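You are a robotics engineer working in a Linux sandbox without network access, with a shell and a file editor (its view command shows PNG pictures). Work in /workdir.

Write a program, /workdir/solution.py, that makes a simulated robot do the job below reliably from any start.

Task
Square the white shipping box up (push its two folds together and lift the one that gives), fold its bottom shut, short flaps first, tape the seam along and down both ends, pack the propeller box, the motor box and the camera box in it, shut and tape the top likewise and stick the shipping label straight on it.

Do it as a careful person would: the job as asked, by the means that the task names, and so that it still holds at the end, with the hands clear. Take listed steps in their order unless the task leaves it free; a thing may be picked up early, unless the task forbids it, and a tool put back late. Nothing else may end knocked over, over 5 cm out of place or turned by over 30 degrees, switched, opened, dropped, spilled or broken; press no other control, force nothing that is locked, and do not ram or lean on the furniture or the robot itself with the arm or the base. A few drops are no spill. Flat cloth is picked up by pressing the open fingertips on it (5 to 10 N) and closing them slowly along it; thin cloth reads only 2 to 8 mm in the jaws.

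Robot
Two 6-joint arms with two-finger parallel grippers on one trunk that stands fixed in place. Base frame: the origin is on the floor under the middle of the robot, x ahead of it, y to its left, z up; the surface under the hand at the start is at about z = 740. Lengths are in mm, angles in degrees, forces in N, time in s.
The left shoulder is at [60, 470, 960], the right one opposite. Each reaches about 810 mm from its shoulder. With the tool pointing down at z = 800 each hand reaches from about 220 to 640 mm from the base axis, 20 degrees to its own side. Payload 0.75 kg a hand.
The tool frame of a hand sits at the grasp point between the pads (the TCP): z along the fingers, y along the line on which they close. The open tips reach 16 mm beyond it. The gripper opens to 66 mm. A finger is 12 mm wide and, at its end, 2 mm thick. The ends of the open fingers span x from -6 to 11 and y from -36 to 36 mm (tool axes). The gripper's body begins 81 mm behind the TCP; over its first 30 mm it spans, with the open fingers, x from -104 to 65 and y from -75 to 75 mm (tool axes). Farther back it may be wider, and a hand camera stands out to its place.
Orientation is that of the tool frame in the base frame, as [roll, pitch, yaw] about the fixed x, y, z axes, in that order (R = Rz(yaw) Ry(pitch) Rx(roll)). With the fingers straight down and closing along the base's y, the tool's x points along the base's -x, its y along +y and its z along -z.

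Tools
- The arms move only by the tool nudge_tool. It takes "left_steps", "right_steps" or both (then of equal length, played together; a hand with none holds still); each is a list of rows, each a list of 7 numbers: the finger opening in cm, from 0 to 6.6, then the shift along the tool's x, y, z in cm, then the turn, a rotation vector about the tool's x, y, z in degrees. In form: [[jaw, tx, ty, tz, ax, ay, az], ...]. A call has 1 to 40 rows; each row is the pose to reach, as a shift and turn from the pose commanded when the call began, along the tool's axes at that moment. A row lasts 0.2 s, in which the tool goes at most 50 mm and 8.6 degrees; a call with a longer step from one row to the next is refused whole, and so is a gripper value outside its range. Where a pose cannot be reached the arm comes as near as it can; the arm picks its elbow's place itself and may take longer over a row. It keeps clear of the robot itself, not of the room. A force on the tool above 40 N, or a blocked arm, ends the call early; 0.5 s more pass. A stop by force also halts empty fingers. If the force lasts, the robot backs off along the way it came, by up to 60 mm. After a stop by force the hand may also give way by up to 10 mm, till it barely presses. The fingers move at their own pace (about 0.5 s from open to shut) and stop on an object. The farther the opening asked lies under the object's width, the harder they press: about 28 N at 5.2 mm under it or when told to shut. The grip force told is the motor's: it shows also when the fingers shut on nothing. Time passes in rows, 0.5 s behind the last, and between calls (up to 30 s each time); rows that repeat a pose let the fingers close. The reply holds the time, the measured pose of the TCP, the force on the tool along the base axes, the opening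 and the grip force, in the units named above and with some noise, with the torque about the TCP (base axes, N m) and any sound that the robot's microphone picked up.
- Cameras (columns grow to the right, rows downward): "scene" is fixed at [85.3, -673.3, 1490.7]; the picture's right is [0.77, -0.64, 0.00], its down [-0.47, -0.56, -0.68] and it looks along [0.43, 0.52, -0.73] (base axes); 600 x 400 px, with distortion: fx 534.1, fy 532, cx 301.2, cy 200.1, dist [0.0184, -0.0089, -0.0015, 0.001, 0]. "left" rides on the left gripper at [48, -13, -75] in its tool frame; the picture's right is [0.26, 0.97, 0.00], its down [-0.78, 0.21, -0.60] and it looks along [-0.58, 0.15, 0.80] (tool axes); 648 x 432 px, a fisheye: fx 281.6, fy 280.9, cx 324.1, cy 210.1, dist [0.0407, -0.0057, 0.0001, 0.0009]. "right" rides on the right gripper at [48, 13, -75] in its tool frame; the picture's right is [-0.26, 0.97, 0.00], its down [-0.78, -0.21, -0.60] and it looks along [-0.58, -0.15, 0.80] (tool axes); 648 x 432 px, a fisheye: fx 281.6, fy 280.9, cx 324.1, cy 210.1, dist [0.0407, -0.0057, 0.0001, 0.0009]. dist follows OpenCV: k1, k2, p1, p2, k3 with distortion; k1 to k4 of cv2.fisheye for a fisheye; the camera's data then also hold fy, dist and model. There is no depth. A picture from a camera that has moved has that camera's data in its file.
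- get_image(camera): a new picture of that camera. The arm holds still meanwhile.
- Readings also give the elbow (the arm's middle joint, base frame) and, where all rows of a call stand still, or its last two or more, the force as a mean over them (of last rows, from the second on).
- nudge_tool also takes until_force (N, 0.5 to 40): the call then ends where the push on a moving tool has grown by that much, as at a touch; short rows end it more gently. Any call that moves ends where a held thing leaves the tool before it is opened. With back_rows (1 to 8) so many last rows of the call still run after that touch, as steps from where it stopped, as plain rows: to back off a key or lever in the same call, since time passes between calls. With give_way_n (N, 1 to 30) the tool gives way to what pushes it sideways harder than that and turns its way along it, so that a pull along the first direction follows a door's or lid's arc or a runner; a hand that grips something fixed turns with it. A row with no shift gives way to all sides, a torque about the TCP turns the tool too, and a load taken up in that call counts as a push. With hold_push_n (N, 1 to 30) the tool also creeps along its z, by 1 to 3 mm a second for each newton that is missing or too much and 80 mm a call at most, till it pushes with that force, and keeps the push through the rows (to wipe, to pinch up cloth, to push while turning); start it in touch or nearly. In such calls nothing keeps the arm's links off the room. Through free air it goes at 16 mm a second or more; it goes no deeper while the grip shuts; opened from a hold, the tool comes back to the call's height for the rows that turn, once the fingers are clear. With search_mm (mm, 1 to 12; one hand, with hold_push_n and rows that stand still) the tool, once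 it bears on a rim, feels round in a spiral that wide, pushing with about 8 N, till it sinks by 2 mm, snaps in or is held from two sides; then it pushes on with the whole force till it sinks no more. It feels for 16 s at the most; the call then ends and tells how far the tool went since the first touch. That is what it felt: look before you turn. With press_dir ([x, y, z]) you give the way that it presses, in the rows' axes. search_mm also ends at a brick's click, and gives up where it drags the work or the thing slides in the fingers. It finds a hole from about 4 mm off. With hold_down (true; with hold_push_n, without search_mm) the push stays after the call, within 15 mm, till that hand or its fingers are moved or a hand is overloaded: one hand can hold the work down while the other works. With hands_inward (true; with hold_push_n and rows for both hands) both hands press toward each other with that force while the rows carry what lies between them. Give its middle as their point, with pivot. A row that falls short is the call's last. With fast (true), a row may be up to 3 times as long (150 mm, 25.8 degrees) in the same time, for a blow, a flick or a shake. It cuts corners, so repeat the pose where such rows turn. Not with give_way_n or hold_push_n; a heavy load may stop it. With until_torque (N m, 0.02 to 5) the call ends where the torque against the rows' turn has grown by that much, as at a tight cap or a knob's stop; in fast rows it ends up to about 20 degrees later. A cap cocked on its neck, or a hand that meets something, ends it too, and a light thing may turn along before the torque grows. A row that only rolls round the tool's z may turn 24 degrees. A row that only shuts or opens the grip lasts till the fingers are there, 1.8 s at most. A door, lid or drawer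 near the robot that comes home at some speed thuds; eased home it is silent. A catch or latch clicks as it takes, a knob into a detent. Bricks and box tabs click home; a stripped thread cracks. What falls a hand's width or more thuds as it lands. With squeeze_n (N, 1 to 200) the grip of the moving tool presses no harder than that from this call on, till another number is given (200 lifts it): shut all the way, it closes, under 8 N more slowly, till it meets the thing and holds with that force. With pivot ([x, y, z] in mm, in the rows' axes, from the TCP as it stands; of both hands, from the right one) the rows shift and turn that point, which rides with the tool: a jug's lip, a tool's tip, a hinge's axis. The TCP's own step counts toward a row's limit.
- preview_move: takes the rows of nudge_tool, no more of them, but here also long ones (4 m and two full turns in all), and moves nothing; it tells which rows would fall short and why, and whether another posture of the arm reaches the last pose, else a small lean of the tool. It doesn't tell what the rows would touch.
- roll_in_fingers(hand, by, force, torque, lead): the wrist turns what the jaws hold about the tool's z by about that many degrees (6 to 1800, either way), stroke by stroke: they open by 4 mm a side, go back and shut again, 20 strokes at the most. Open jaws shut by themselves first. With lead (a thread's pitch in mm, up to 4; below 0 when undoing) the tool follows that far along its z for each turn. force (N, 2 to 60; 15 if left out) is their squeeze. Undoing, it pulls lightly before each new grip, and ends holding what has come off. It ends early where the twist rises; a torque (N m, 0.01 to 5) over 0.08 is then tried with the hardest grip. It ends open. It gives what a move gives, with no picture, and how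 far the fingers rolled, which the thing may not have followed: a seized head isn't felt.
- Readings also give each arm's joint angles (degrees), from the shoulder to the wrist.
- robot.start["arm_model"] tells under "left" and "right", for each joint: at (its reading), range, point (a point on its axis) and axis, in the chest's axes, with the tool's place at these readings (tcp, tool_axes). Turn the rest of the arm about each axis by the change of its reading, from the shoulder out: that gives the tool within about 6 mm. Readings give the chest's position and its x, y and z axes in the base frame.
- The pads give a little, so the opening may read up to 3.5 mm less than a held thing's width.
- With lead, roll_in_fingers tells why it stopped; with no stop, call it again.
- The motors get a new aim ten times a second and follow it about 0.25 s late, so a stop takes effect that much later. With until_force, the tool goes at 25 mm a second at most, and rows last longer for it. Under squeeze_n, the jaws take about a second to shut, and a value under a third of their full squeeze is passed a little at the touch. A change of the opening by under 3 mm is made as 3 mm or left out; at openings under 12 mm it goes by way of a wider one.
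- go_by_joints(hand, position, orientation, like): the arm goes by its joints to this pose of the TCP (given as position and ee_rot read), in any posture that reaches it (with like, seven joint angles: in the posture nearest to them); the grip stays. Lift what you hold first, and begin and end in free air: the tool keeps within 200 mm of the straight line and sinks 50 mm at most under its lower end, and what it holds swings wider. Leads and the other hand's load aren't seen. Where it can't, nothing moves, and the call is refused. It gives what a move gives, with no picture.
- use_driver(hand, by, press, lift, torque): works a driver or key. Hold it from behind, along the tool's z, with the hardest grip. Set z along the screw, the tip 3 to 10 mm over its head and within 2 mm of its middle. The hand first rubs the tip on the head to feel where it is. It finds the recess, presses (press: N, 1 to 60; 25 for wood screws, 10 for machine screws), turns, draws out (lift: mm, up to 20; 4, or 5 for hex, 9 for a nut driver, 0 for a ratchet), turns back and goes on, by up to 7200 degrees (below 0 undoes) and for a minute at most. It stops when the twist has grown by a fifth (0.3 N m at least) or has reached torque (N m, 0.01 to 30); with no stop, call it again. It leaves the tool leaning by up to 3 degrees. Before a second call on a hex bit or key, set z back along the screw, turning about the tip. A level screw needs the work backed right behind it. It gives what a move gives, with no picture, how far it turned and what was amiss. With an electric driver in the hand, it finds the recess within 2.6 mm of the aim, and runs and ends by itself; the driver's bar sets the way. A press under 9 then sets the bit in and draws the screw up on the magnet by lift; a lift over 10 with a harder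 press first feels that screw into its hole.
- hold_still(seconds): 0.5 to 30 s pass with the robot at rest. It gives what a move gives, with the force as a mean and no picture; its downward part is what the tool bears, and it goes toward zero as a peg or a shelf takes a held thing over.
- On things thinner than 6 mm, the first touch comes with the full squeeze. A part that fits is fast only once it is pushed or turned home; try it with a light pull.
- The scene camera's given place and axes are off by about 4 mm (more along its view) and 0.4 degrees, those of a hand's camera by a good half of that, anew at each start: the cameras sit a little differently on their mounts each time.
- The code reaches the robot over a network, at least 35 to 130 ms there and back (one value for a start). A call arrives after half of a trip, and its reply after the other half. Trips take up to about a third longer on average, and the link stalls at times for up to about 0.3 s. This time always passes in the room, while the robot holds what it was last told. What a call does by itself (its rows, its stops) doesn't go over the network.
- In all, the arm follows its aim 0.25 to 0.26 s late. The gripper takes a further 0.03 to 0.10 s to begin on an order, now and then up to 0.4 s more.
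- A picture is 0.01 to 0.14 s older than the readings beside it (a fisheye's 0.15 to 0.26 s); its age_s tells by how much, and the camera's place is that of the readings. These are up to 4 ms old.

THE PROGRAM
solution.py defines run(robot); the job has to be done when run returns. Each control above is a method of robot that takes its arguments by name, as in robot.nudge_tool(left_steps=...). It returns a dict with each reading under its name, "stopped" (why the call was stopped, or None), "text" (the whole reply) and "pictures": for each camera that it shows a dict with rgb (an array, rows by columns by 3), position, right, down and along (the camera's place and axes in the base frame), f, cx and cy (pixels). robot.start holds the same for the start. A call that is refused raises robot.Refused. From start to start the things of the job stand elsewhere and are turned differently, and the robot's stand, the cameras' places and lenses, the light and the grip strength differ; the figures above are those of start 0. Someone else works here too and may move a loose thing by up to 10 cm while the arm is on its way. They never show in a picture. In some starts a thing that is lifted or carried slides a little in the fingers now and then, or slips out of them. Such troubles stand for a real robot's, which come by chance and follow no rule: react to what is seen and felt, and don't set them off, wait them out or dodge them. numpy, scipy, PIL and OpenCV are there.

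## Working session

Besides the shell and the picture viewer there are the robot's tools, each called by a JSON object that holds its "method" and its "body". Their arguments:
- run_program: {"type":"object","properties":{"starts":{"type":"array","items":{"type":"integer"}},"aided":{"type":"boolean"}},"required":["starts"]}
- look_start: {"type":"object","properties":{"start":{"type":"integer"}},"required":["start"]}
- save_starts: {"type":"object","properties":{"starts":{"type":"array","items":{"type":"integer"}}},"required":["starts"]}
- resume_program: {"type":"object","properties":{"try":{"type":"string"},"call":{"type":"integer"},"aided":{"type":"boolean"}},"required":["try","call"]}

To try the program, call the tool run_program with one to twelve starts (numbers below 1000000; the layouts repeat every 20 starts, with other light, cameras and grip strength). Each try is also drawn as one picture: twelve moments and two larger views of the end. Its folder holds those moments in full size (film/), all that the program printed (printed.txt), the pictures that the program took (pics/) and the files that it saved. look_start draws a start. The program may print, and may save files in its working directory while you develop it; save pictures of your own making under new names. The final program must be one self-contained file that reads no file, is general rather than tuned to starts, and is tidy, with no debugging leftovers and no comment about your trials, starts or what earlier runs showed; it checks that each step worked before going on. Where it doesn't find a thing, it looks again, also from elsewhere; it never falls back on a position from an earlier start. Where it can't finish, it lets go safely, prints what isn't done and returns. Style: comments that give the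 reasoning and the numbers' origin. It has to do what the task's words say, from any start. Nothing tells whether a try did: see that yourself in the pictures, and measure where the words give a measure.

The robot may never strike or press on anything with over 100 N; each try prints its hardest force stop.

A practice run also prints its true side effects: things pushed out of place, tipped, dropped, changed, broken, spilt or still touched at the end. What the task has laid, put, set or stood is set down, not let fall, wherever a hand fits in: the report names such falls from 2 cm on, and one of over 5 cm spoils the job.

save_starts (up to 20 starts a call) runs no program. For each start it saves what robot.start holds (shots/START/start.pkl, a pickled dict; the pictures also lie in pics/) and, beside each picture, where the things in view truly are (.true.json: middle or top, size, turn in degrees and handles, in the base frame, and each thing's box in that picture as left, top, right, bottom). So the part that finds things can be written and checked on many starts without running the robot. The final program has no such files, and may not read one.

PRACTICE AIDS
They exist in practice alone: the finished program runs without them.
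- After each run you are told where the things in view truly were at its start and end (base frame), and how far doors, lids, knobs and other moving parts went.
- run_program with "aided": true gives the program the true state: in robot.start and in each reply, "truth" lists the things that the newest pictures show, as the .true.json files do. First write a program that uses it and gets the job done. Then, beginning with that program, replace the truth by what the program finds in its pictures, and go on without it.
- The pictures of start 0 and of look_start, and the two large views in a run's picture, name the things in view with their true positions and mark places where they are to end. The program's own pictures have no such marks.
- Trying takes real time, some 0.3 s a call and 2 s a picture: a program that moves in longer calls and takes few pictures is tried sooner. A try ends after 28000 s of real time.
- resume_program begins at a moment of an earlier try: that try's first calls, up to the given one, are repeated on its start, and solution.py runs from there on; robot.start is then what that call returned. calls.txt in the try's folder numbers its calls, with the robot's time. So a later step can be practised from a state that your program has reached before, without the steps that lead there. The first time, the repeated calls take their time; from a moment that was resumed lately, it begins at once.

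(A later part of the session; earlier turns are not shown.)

```bash
cd /workdir && cat final/5things.py; cat final/4see.py | sed -n 150,308p
```

```text
# ---------------------------------------------------------------------------------------------------------------
# The things of the job. Their sizes were measured in the pictures.


def cuboid(size, centre=(0, 0, 0)):
    return np.array(list(itertools.product((-0.5, 0.5), repeat=3))) * size + centre


class Thing:
    """A rigid thing, on the table (`where` holds x, y and its turn) or in a hand (`slip` is how it has slid there).

    `shapes` are its coloured solids, `own_blocks` the room that it takes, `levels` the heights and colours by which it is
    sought, within `region` and `turns`. After a fall it may rest in any of its `stances`.
    """

    mass, middle, tip, width, shaded = 0.05, np.zeros(3), np.zeros(3), 0.0, False
    stance, stances, tilt = None, [], np.eye(3)

    def __init__(self, name):
        self.name, self.holder, self.in_hand, self.met, self.packed = name, None, None, 0.0, False
        # Jaws fix a thing along their own y; it slides across that and turns about it.
        self.where, self.slip = Unknown([60, 60, 30]), Unknown([6, 1.5, 6, 2, 8, 2])

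    @property
    def unknowns(self):
        return [self.slip if self.holder else self.where]

    def frame(self):
        if self.holder:
            return self.holder.pose @ nudged(self.slip.value) @ self.in_hand
        x, y, turn = self.where.value[:3]
        return pose([x, y, self.height], rz(turn) @ self.tilt)

    def frames(self):
        return [self.frame()] * len(self.shapes)

    def solids(self):
        return [(apply(T, corners), colour) for T, (corners, colour) in zip(self.frames(), self.shapes)]

    def blocks(self):
        return [(self.frame() @ T, half) for T, half in self.own_blocks]

    def own_balls(self):
        return fill(self.own_blocks)

    def ascent(self, grasp):
        """The poses through which it is lifted, relative to where it lies."""
        return [pose(height * Z) for height in (8, 40, 75)]

    def rest(self, stance):
        self.stance = stance

    def at(self, *where, stance=None):
        """A copy that stands elsewhere, for planning."""
        twin = copy.copy(self)
        twin.holder, twin.where = None, Unknown(self.where.spread, [*where, *self.where.value[len(where):]])
        if stance:
            twin.rest(stance)
        return twin

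    def guesses(self):
        return [self.at()] + [self.at(stance=stance) for stance in self.stances if stance != self.stance]

    def become(self, twin):
        self.where.expect(twin.where.value)
        self.rest(twin.stance)
        self.met = twin.met

    def taken_by(self, arm, in_hand):
        self.holder, self.in_hand, arm.held = arm, in_hand, self
        self.slip.expect(0)

    def set_free(self):
        T = self.frame()
        self.where.expect([*T[:2, 3], heading(T[:, 0])])
        self.holder.held = self.holder = None


class Ware(Thing):
    """One of the three small boxes.

    Its slot: x, y and turn in the shipping box, the roll that keeps the hand off the near flap, and how far from its
    middle it is held. The hand fits in only with its rail along the box, so the wares lie crosswise; and they keep to
    the middle, where the short flaps do not reach when they are creased.
    """

    region, turns = ((160, 700), (-250, 450)), np.arange(-90, 90, 5)

    def __init__(self, name, size, colour, slot):
        super().__init__(name)
        self.colour, self.slot = colour, slot
        a, b, c = size
        self.stances = [sides for sides in dict.fromkeys([size, (a, c, b), (b, c, a)]) if sides[2] < 2 * sides[0]]
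        self.rest(size)

    def rest(self, stance):
        """A stance is the length, width and height that it then has."""
        self.stance, self.size, self.width, self.height = stance, vec(*stance), stance[1], TABLE + stance[2] / 2
        self.shapes, self.own_blocks = [(cuboid(stance), self.colour)], [block([0, 0, 0], stance)]
        self.levels, self.own_balls = [(TABLE + stance[2] - 8, self.colour)], fill(self.own_blocks)


class Gun(Thing):
    """The tape gun: x from the handle to the head, z across the roll, away from the plate. Its tip is the roller's axis."""

    mass, middle, tip, width = 0.45, vec(22, -3, 0), vec(137.5, -52, 0), 21.0
    region, turns = ((160, 720), (-780, 200)), np.arange(0, 360, 4)
    roll, hub = (np.array([rz(a) @ [r, 0, z] for a in range(0, 360, 10) for z in zs]) + [35, 7, 0] for r, zs in ((54, (-24, 24)), (38, (24, 24.1))))
    handle = np.vstack([cuboid(size, [-89, -17, 0]) for size in ([127, 21, 26], [123, 11, 36])])
    plate = np.array([(x, y, z) for x, y in ((-42, -32), (-42, 24), (64, 25), (145, -46), (132, -55)) for z in (-29, -27)])
    own_blocks = [block([35, 7, 0], [108, 56, 56], rz(a)) for a in (0, 60, 120)] + [
        block([-89, -17, 0], [127, 22, 36]), block([113, -35, 0], [85, 28, 56], rz(-35)), block([-25, 0, -26], [50, 50, 6])]
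    # For each side that it can rest on: its tilt, the height of its frame, and the levels.
    stances = {"plate": (np.eye(3), 29, [(50, ORANGE), (40, BLUE)]), "hub": (ry(-3.5) @ rx(180), 27, [(55, WHITE), (30, BLUE)]),
               "roller": (rx(90) @ rz(8), 48, [(70, ORANGE), (20, BLUE)]), "roll": (rx(-90) @ rz(-21), 48, [(65, ORANGE), (30, BLUE)])}

    def __init__(self):
        super().__init__("tape gun")
        self.rest("plate")

    def rest(self, stance):
        self.stance, (self.tilt, height, levels) = stance, self.stances[stance]
        self.height, self.levels, self.shaded = TABLE + height, [(TABLE + z, colour) for z, colour in levels], stance == "hub"

    @property
    def shapes(self):
        """A hand that has its camera on the side of the head sees the hub, whose dark rim is the clearest outline."""
        if self.holder and self.in_hand[0, 0] > 0:
            return [(self.hub, BLUE)]
        return [(self.roll, ORANGE), (self.handle, BLUE)] + [(self.plate, WHITE)] * (self.stance != "plate")

    def raised(self, angle, back=0, up=0):
        """Its pose relative to where it lies, when it is raised by the handle while the head stays on the table."""
        side = -1 if self.stance == "hub" else 1
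        head = vec(149, 0, -28 * side)
        return pose(head + [-back, 0, up * side], ry(angle * side)) @ pose(-head)

    def ascent(self, grasp):
        """A weak grip lets the head sag unless it hangs by 40 degrees or more. That is harmless in the plain grasp."""
        if grasp[0, 0] < 0:
            return super().ascent(grasp)
        return [self.raised(*stage) for stage in ((3,), (16,), (29,), (42, 0, 1), (52, 35, 15), (62, 105, 40))]


class Label(Thing):
    """The label on its feeder: x points from its free end, which overhangs by 24 mm, to the end that sticks."""

    mass, height, levels = 0.0, TABLE + 75, [(TABLE + 75, WHITE)]
    region, turns = ((330, 750), (-80, 360)), np.arange(-60, 61, 4)
    shapes, own_blocks = [(cuboid([114, 76, 0.2]), WHITE)], [block([0, 0, 0], [114, 76, 4])]


class Feeder(Thing):
    """It is placed by the label on it."""

    height, shapes, own_blocks = TABLE + 37.5, [], [block([26, 0, 0], [118, 120, 75])]


class Leaflet(Thing):
    """It stands like a roof, with the ridge along y."""

    height, levels = TABLE, [(TABLE + 5, WHITE), (TABLE + 60, WHITE)]
    region, turns = ((560, 920), (-420, 60)), np.arange(-30, 31, 3)
    shapes = [(np.array([[x, y, z] for y in (-210, 210) for x, z in ((-96.5, 0), (96.5, 0), (0, 265))]), WHITE)]
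    own_blocks = [block([side * 43.5, 0, 131], [10, 420, 282], ry(-side * 20)) for side in (1, -1)]


LONG, SHORT, CARD, FLAP = 220.0, 150.0, 3.5, 75.0    # inside
LONG_HINGE, SHORT_HINGE = 50.5, 46.5                 # from the walls' middle: the short flaps fold under the long ones
HINGES = (SHORT_HINGE, SHORT_HINGE, LONG_HINGE, LONG_HINGE)


class Box(Thing):
    """The shipping box. Its y runs along the long walls, its z along the tube, toward the flaps that are worked on.

    `where` also holds the corner angle (0 flat, 90 square), `flaps` the angles (0 upright, 90 shut) of those flaps at
    +y, -y, +x and -x. It lies on the long wall at -x, stands on its open top flaps, or stands on its shut bottom.
    """

    region = (200, 600), (-330, 100)
    shapes = [(part, WHITE) for length, hinge in zip((SHORT, SHORT, LONG, LONG), HINGES) for part in (
        cuboid([CARD, length, 2 * hinge], [CARD / 2, 0, 0]), *[cuboid([CARD, length - 6, FLAP], [0, 0, FLAP / 2])] * 2)]

    def __init__(self):
        super().__init__("shipping box")
        self.where, self.flaps = Unknown([60, 60, 30, 10], [0, 0, 0, 2]), Unknown([3] * 4)
        self.stance = "lying"

    @property
    def unknowns(self):
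        return [self.where] if self.stance == "lying" else [self.where, self.flaps]

    @property
    def height(self):
        return TABLE + {"lying": CARD, "on flaps": LONG_HINGE + FLAP, "on bottom": LONG_HINGE + CARD / 2}[self.stance]

    @property
    def turns(self):
        return np.arange(-45, 46 if self.stance == "lying" else 135, 3)

    @property
    def shaded(self):
        return self.stance != "lying"

    @property
    def levels(self):
        return [(self.height + dz, WHITE) for dz in ((3 + SHORT / 2 * sin(self.corner - 2),) if self.stance == "lying" else (-40, 40))]

    @property
    def corner(self):
        return self.where.value[3]

    def ground(self):
        """On the table, under the middle of the tube or, while it lies, of the wall that it lies on."""
        x, y, turn = self.where.value[:3]
        return pose([x, y, TABLE], rz(turn))

    def frame(self):
        T = shifted(self.ground(), (self.height - TABLE) * Z)
        return T @ pose(R=ry(-90)) @ pose(rz(self.corner) @ (-SHORT / 2 * Y)) if self.stance == "lying" else T

    def rim(self):
        """Level with the hinges of the long flaps; shut, these lie with half their thickness above it."""
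        return self.frame() @ pose(LONG_HINGE * Z)

    def frames(self):
        middle, across = self.frame(), rz(self.corner) @ -Y
        walls = [pose(LONG / 2 * Y, rz(self.corner)), pose(-LONG / 2 * Y, rz(self.corner + 180)),
                 pose(SHORT / 2 * across), pose(-SHORT / 2 * across, rz(180))]
        below = rx(180) @ ry(-90 * (self.stance == "on bottom"))
        return [middle @ wall @ part for wall, hinge, angle in zip(walls, HINGES, self.flaps.value) for part in (
            np.eye(4), pose([CARD / 2, 0, hinge], ry(-angle)), pose([CARD / 2, 0, -hinge], below))]

    def blocks(self):
        return [(T @ pose(corners.mean(axis=0)), np.ptp(corners, axis=0) / 2) for T, (corners, _) in zip(self.frames(), self.shapes)]

    def balls(self):
        return np.vstack([moved(T, balls) for T, balls in zip(self.frames(), PANEL_BALLS)])

    def inner_points(self):
        """Points on the walls, well inside their edges."""
        spots = np.array([(CARD / 2, y, z) for y in np.linspace(-1, 1, 9) for z in np.linspace(-42, 42, 5)])
        return np.vstack([apply(T, spots * [1, length / 2 - 6, 1]) for T, length in zip(self.frames()[::3], (SHORT, SHORT, LONG, LONG))])

    def floor_points(self):
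        """Points inside the upright box, level with the tops of the wares."""
        return apply(self.ground(), [(x, y, 36) for x in range(-70, 71, 7) for y in range(-105, 106, 7)])

    def tape_track(self):
        """Points that the tape has to cover on the seam and on each end, with the normals there."""
        rim = self.rim()
        seam = apply(rim, [(x, y, CARD) for x in (-9, 9) for y in range(-104, 105, 8)]), rim[:3, 2]
        return [seam] + [(apply(rim, [(x, side * (LONG / 2 + CARD), z) for x in (-9, 9) for z in range(-40, -9, 5)]), side * rim[:3, 1]) for side in (1, -1)]

    def footing(self):
        """The corners on which it rests."""
        if self.stance == "lying":
            return apply(self.ground(), cuboid([2 * LONG_HINGE, LONG + SHORT, 0], [0, -SHORT / 2, 0]))
        return np.vstack([apply(T, [[0, -LONG / 2, 0], [0, LONG / 2, 0]]) for T in self.frames()[6::3]])

    def at(self, *where, corner=None, stance=None, flaps=None):
        twin = super().at(*where, stance=stance)
        twin.where.expect([*twin.where.value[:3], twin.corner if corner is None else corner])
        twin.flaps = Unknown(self.flaps.spread, self.flaps.value if flaps is None else flaps)
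        return twin

    def become(self, twin):
        super().become(twin)
        self.flaps.expect(twin.flaps.value)


PANEL_BALLS = [fill([block(corners.mean(axis=0), np.ptp(corners, axis=0))]) for corners, _ in Box.shapes]
            continue
        sight, normal, solid, colour, pixel, px = (a[free] for a in (sight, normal, solid, colour, pixel, px))
        across = project(shot.lens, T, eye + sight + pixel * normal) - px
        steps = np.arange(-reach - 4, reach + 4.1, 0.5)
        line = (px[:, None] + across[:, None] * steps[:, None]).astype(np.float32)
        kind = shot.kind_at(line)
        own = kind == colour[:, None]
        edge = border(own, ~own & (kind != UNSEEN))
        # In the shade, white card has no colour of its own but stands out against the mat; so does the gun's hub against its roll.
        for shaded, around in (WHITE, MAT), (BLUE, TAPE):
            edge |= border(own | (kind == OTHER), np.isin(kind, around)) & (colour[:, None] == shaded)
        rgb = cv2.remap(shot.rgb, line[..., 0], line[..., 1], cv2.INTER_LINEAR).astype(np.float32)
        change = np.linalg.norm(rgb[:, 10:-6] - rgb[:, 6:-10], axis=2)
        steps = steps[8:-8]
        score = change * edge * np.exp(-(steps / reach) ** 2)
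        rows, j = np.arange(len(px)), np.clip(score.argmax(axis=1), 1, len(steps) - 2)
        before, peak, after = (change[rows, j + d] for d in (-1, 0, 1))
        offset = steps[j] + 0.5 * np.clip(0.5 * (before - after) / np.minimum(before - 2 * peak + after, -1e-3), -1, 1)
        good = (score.max(axis=1) > 8) & (peak >= np.maximum(before, after) - 2)
        found[thing] = (solid, eye + sight, normal, np.where(good, offset, np.nan))
    return found


def twists(owner, columns, size):
    """How the owner's frames shift and turn (about the origin) with each of the free unknowns."""
    back = np.array([inv(T) for T in owner.frames()])
    out = np.zeros((len(back), 6, size))
    for unknown in owner.unknowns:
        for k, column in enumerate(columns.get(unknown, ())):
            unknown.value[k] += 1e-3
            D = (np.array(owner.frames()) @ back - np.eye(4)) / 1e-3
            unknown.value[k] -= 1e-3
            out[:, :, column] = np.column_stack([D[:, :3, 3], D[:, 2, 1], D[:, 0, 2], D[:, 1, 0]])
    return out


def adjust(matches, free, scatter):
    """One robust Gauss-Newton step on the `free` unknowns. `matches` holds what edge_matches gave for each shot."""
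    ends = np.cumsum([len(u.value) for u in free])
    columns = {u: range(end - len(u.value), end) for u, end in zip(free, ends)}
    moves = {thing: twists(thing, columns, ends[-1]) for thing in {t for found in matches.values() for t in found}}
    J, offsets = [np.zeros((0, ends[-1]))], [np.zeros(0)]
    for shot, found in matches.items():
        eye, camera = shot.frames()[0][:3, 3], twists(shot, columns, ends[-1])
        for thing, match in found.items():
            solid, point, normal, offset = (a[np.isfinite(match[3])] for a in match)
            slope = normal * shot.lens["f"] / np.linalg.norm(point - eye, axis=1, keepdims=True)
            J.append(np.einsum("ni,nik->nk", np.hstack([slope, np.cross(point, slope)]), (moves[thing] - camera)[solid]))
            offsets.append(offset)
    J, offsets = np.vstack(J), np.concatenate(offsets)
    firm = np.concatenate([u.spread for u in free]) ** -2.0
    pull = firm * np.concatenate([u.expected - u.value for u in free])
    step = np.zeros(ends[-1])
    for soft in scatter * vec(4, 2, 1.4, 1, 1):
        weight = 1 / (soft ** 2 + (offsets - J @ step) ** 2) / 3
        normal_matrix = J.T @ (weight[:, None] * J) + np.diag(firm)
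        step = np.linalg.solve(normal_matrix, J.T @ (weight * offsets) + pull)
    doubt = np.sqrt(np.diag(np.linalg.inv(normal_matrix)))
    for u in free:
        u.value += step[columns[u]]
        u.doubt = doubt[columns[u]]


# How far (pixels) the edges are sought in each round of a fit.
NEAR, WIDE = (14, 10, 7, 5, 3, 3), (28, 20, 14, 10, 7, 5, 3, 3)


def fit(shots, things, others=(), also=(), reaches=NEAR):
    """Fits the things (and the unknowns in `also`) to the shots; each then has the share of its outline that was met."""
    free = [u for thing in things for u in thing.unknowns] + [shot.play for shot in shots] + list(also)
    for reach in reaches:
        matches = {shot: edge_matches(shot, things, others, reach) for shot in shots}
        adjust(matches, free, max(0.5, reach / 7))
    for thing in things:
        offsets = np.concatenate([found[thing][3] for found in matches.values() if thing in found] + [np.full(10, np.nan)])
        thing.met = np.mean(np.abs(np.nan_to_num(offsets, nan=9)) < 1.5)


def seek(shots, thing, cell=4.0):
    """Puts the thing where its cross-sections have its colour in all shots and their surroundings have not."""
    turns = thing.turns
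    thing.where.value[:3] = 0
    solids = thing.solids()
    rim = int(max(np.linalg.norm(corners[:, :2], axis=1).max() for corners, _ in solids) / cell) + 7
    xs, ys = (np.arange(low - rim * cell, high + rim * cell, cell) for low, high in thing.region)
    scores = np.zeros((len(turns), len(xs), len(ys)), np.float32)
    for z, colour in thing.levels:
        grid = np.stack([*np.meshgrid(xs, ys, indexing="ij"), np.full(scores.shape[1:], z)], axis=2).reshape(-1, 3)
        votes, voters = np.full(scores.shape[1:], 0.1, np.float32), np.full(scores.shape[1:], 0.3, np.float32)
        for shot in shots:
            kind = shot.kind_at(shot.pixels(grid).reshape(len(xs), len(ys), 2))
            votes += (kind == colour) | (kind == OTHER) & thing.shaded
            voters += kind != UNSEEN
        # Closing fills in the lettering.
        cover, section = cv2.morphologyEx(votes / voters, cv2.MORPH_CLOSE, np.ones((7, 7), np.uint8)), []
        for corners in (corners for corners, c in solids if c == colour):
            height = corners[:, 2] - z
            section += [p for p, h in zip(corners, height) if abs(h) < 7]
            section += [a + (b - a) * ha / (ha - hb) for a, ha in zip(corners, height) for b, hb in zip(corners, height) if ha < 0 < hb]
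        for k, turn in enumerate(turns):
            ring = cv2.convexHull(np.round(16 * ((np.array(section) @ rz(turn).T)[:, 1::-1] / cell + rim)).astype(np.int32))
            body = cv2.fillConvexPoly(np.zeros((2 * rim + 1,) * 2, np.uint8), ring, 1, shift=4)
            around = cv2.dilate(body, np.ones((9, 9), np.uint8)) - body
            inner = body - cv2.erode(body, np.ones((13, 13), np.uint8))
            scores[k] += cv2.filter2D(cover ** 2, -1, inner / inner.sum() - around / around.sum())
    scores = scores[:, rim:-rim, rim:-rim] / len(thing.levels)
    k, i, j = np.unravel_index(scores.argmax(), scores.shape)
    thing.where.expect([xs[i + rim], ys[j + rim], turns[k], *thing.where.value[3:]])


def blobs(shot, thing):
    """Sight lines (camera axes) to patches on the mat that have the thing's colour and about its size."""
    (corners, colour), T = thing.shapes[0], shot.frames()[0]
    patch = cv2.morphologyEx((shot.kind == colour).astype(np.uint8), cv2.MORPH_CLOSE, np.ones((5, 5), np.uint8))
    found = []
    for contour in cv2.findContours(patch, cv2.RETR_EXTERNAL, cv2.CHAIN_APPROX_SIMPLE)[0]:
        moments = cv2.moments(cv2.convexHull(contour))
        if moments["m00"] < 100:
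            continue
        px = vec(moments["m10"], moments["m01"]) / moments["m00"]
        sight = rays(shot.lens, T, px)[0]
        distance = (thing.height - T[2, 3]) / min(sight[2], -0.05)
        ring = contour[:, 0] - px
        around = shot.kind_at((px + ring * (1 + 5 / np.linalg.norm(ring + 1e-3, axis=1, keepdims=True)))[None])
        area = moments["m00"] * (distance / shot.lens["f"]) ** 2 / np.prod(np.ptp(corners, axis=0)[:2])
        if np.mean(around == MAT) > 0.6 and 0.5 < area < 2.5 and distance < 1100:
            found.append((sight @ T[:3, :3], T[:3, 3] + distance * sight))
    return found


def rough_fit(shots, goods, unknowns):
    """A first correction of the readings, which may be 8 degrees off, from the middles of the coloured boxes."""
    seen = {(shot, thing): blobs(shot, thing) for shot in shots for thing in goods}
    for thing in goods:
        spots = np.array([spot[:2] for shot in shots for _, spot in seen[shot, thing]]).reshape(-1, 2)
        spots = spots[(np.abs(spots - [400, 150]) < [300, 350]).all(axis=1)]
        if len(spots):
            support = np.exp(-np.linalg.norm(spots[:, None] - spots, axis=2) ** 2 / 60 ** 2).sum(axis=1)
            thing.where.expect([*spots[support.argmax()], 0])
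    for gate in (80, 50, 30, 20, 12):
        matches = {shot: {} for shot in shots}
        for (shot, thing), patches in seen.items():
            T, middle = shot.frames()[0], thing.frame()[:3, 3]
            axes = axes_zx(middle - T[:3, 3], T[:3, 0])
            for sight, _ in patches:
                offset = shot.lens["f"] * (T[:3, :3] @ sight) @ axes[:, :2]
                if np.linalg.norm(offset) < gate:
                    matches[shot][thing] = (np.zeros(2, int), np.array([middle, middle]), axes[:, :2].T, offset)
        adjust(matches, [thing.where for thing in goods] + unknowns, gate / 10)


def share(shots, points, colour, outward=None):
    """The share of the points that have this colour (or one of these) in some shot, among those that any shot shows.

    Points on a face with the normal `outward` count only in the shots that face it.
    """
    facing = [shot for shot in shots if outward is None or unit(shot.frames()[0][:3, 3] - points.mean(axis=0)) @ outward > 0.3]
    kinds = np.array([shot.kind_at(shot.pixels(points)[None])[0] for shot in facing] + [np.full(len(points), UNSEEN)])
    return np.isin(kinds, colour).any(axis=0).sum() / max((kinds != UNSEEN).any(axis=0).sum(), 1)
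```

```bash
cd /workdir && grep -h -i "gun" runs/103_start4[2456]/printed.txt | head -30; ls runs/103_start42; cat tools/lg.sh; cat src/dev.py
```

```text
While trying to tape the bottom: the tape gun has left the fingers.
While trying to tape the bottom: the tape gun has left the fingers.
While trying to tape the bottom: the tape gun has left the fingers.
calls.txt
cams.pkl
film
film.png
out.txt
pics
printed.txt
solution.py
start.pkl
state137.pkl
state173.pkl
state196.pkl
state238.pkl
state257.pkl
state345.pkl
state369.pkl
state407.pkl
state434.pkl
state461.pkl
state492.pkl
state51.pkl
state532.pkl
state549.pkl
state640.pkl
state702.pkl
state77.pkl
#!/bin/bash
# lg.sh run_start from to : compact log between call numbers
f=$(ls -d /workdir/runs/$1* | head -1)/out.txt
sed -E 's/ +/ /g; s/\(the readings are.*//; s/; the commanded pose.*//; s/ (BB|FB|LB|RB|BW|RW)=[0-9]+//g; s/ t=[0-9]+//; s/the force on the tool passed its limit//' $f | awk -v a=${2:-0} -v b=${3:-9999} '{ if ($1 ~ /^[0-9]+$/) n=$1; else if ($1=="STEP"||$1=="call") n=$2; if ($2 ~ /^(left|right)$/) n=m; m=n; if (n+0>=a && n+0<=b) print }' | cut -c1-${W:-170}


# ---- development only
import pickle, time, traceback
np.set_printoptions(precision=1, suppress=True, linewidth=220)
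_out = open('out.txt', 'w'); _print = print
def log(*a): _print(*a, file=_out, flush=True)
MAX_H = 7; _h = []
def print(*a):
    _print(str(a[0])[:110]); log('PRINT', *a); _h.append(1)
    if len(_h) >= MAX_H and 'While' in a[0]: raise SystemExit
RESUME = None; VERB = False
TRUE = {'shipping box': 'white shipping box', 'tape gun': 'blue tape gun'}
class Count:
    def __init__(s, r): s.r = r; s.start = r.start; s.n = 0; s.Refused = r.Refused; s.truth = {}; s.heard = []; s.t = 0
    def __getattr__(s, k):
        f = getattr(s.r, k)
        def g(**kw):
            s.n += 1
            try: r = f(**kw)
            except s.Refused as e: log('  call', s.n, k, 'REFUSED', str(e)[:150]); raise
            s.t = r.get('t', s.t)
            if k == 'get_image':
                for x in r.get('truth') or []: s.truth[x['name']] = dict(x, n=s.n)
                return r
            extra = [l for l in r.get('text', '').split('\n') if l and not l.startswith(('t:', 'left_', 'right_', 'chest', 'left joints', 'right joints', 'stopped in')) and 'stops so far' not in l]
            s.heard += ['%d:%s' % (s.n, l[7:30]) for l in extra if l.startswith('heard')]; extra = [l for l in extra if not l.startswith('heard')]
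            if r.get('stopped') or extra: log('  call', s.n, 'STOP', (r.get('stopped') or '')[:100], [e[:120] for e in extra])
            return r
        return g
class Pick(pickle.Pickler):
    def persistent_id(s, o):
        if isinstance(o, Count): return 'robot'
        if isinstance(o, type) and globals().get(o.__name__) is o: return o.__name__
class Unpick(pickle.Unpickler):
    def persistent_load(s, k): return None if k == 'robot' else globals()[k]
_share = share
def share(shots, points, colour, outward=None):
    v = _share(shots, points, colour, outward)
    if colour == MAT or v < 0.9: log('    share', colour, len(points), '%.2f' % v)
    return v
class Dev(Job):
    def views(s, targets, *a):
        shots = super().views(targets, *a)
        if a:
            rim = s.box.rim()
            log('    tape', *[''.join('.+#'[int(2.99 * _share(shots, apply(rim, [(x, side * 113.5, z) for x in (-9, 0, 9)]), TAPE, side * rim[:3, 1]))] for z in range(-2, -75, -5)) for side in (-1, 1)],
                ''.join('.+#'[int(2.99 * _share(shots, apply(rim, [(x, y, CARD) for x in (-9, 9)]), TAPE, Z))] for y in range(-108, 109, 6)),
                'facing', *['%.2f' % (unit(x.frames()[0][:3, 3] - t) @ rim[:3, 1]) for x, t in zip(shots[1:], targets)])
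        return shots
    def n(s): return s.robot.n
    def shoot(s, camera):
        shot = super().shoot(camera); shot.n = s.n(); shot.camera = camera
        s.__dict__.setdefault('cams', {})[s.n()] = (camera, shot.frames()[0], np.vstack([true_balls(a, a.q, a.opening) for a in s.arms.values()])); return shot
    def tell(s, thing):
        tr = s.robot.truth; fresh = lambda k: tr[k] if k in tr and tr[k]['n'] > s.n() - 4 else None
        if thing is s.box:
            a = ' '.join(''.join(w[0] for w in k.replace('white shipping ', '').split()[1:3]).upper() + '=%.0f' % v['now'] for k, v in sorted(tr.items()) if 'now' in v and fresh(k) and abs(v['now']) > 3)
            t = fresh('white shipping box'); off = ''
            if t:
                W = [T @ [CARD / 2, 0, 0, 1] for T in thing.frames()[6::3]]
                d = min((w[:3] - t['centre'] for w in W), key=np.linalg.norm); off = 'off %s yaw %s tilt %s' % (d, t.get('yaw'), t.get('tilt'))
            return '%s %s fl %s met %.2f | %s %s' % (thing.stance, thing.where.value, thing.flaps.value.round(), thing.met, off, a)
        t = fresh(next((k for k in tr if thing.name in k and (thing.name != 'label' or k.endswith('label'))), ''))
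        T = thing.frame()
        return '%s %s %s %.1f met %.2f | %s' % (thing.name, thing.stance if thing.stances and thing.stance != list(thing.stances)[0] else '', T[:3, 3], heading(T[:, 0]), thing.met, 'off %s yaw %s tilt %s' % (T[:3, 3] - t['centre'], t.get('yaw'), t.get('tilt')) if t else '')
    def look(s, thing, *g):
        shots = super().look(thing, *g)
        log('  ', s.n(), 'look', s.tell(thing)); s.dump(); return shots
    def arrive(s, thing, **poses):
        super().arrive(thing, **poses)
        if thing is not s.box and VERB: log('  ', s.n(), 'arrive', s.tell(thing))
    def hold(s, hand, thing, grasp):
        r = super().hold(hand, thing, grasp); D = inv(grasp) @ r
        if VERB or thing.met < 0.5 or (np.array(gap(grasp, r)) > [5, 5]).any(): log('  ', s.n(), 'hold', s.tell(thing), 'moved', D[:3, 3], logr(D[:3, :3]))
        return r
    def do(s, action, thing, *args, touching=()):
        b = s.best(-200, s.space([thing, *touching]), action, thing, *args); n = s.n()
        log(' ', n, action.__name__, thing.name[:6], *(['room %.0f' % b.room, b.way] if b else ['NO ROOM']), *[a.where.value for a in args if isinstance(a, Box)])
        if b and b.room < 4: why(s, s.space([thing, *touching]), action, thing, *args, *b.way, top=2, print=lambda *a: log('     ', *a))
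        try: super().do(action, thing, *args, touching=touching)
        finally:
            if s.robot.heard: log('    heard', ' '.join(s.robot.heard)); s.robot.heard = []
    def dump(s): pickle.dump(s.__dict__.get('cams'), open('cams.pkl', 'wb'))
    def attempt(s, name, act):
        with open('state%d.pkl' % s.n(), 'wb') as f: Pick(f).dump(s.__dict__)
        log('STEP', s.n(), name, 't=%.0f cpu=%.0f' % (s.robot.t, time.process_time()))
        if name == STOP_AT: raise SystemExit
        return super().attempt(name, act)
    def take_over(s, *hands):
        if not (RESUME and s.n() == RESUME[1]): super().take_over(*hands)
    def work(s):
        if RESUME: s.gun_home = s.home
        super().work()
    def survey(s):
        if RESUME: return
        super().survey()
        log('  survey', *['%.2f' % t.met for t in s.things[:6]], s.box.where.value, *[s.arms[h].errors.value[:6] for h in HANDS])
STOP_AT = None
exec(open('/workdir/tools/why.py').read())
def run(robot):
    if not RESUME: pickle.dump({k: v if k != 'pictures' else {c: {a: b for a, b in p.items() if a != 'rgb'} for c, p in v.items()} for k, v in robot.start.items()}, open('start.pkl', 'wb'))
    job = Dev.__new__(Dev) if RESUME else Dev(Count(robot))
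    if RESUME:
        d = Unpick(open('/workdir/runs/%s/state%d.pkl' % RESUME, 'rb')).load(); d['robot'] = Count(robot); job.__dict__.update(dict(sounds=[], scant=SCANT, doubted=None), **d); job.robot.n = RESUME[1]
        for a in job.arms.values(): a.jaw_sent = a.jaw
        Dev.home = job.gun_home; upgrade(job)
    try: job.run()
    except SystemExit: pass
    except Exception: log(traceback.format_exc())
    job.dump(); log('END', job.n(), 't=%.0f cpu=%.0f' % (job.robot.t, time.process_time()))
def upgrade(job):
    for t in [job.gun, job.gun_home]:
        if t.stance is None: t.rest('plate')
    for w in job.wares:
        if w.stance is None: w.__dict__.update({k: v for k, v in Ware(w.name, tuple(int(x) for x in w.size), w.shapes[0][1], w.slot).__dict__.items() if k in ('colour', 'stances', 'stance')})
```

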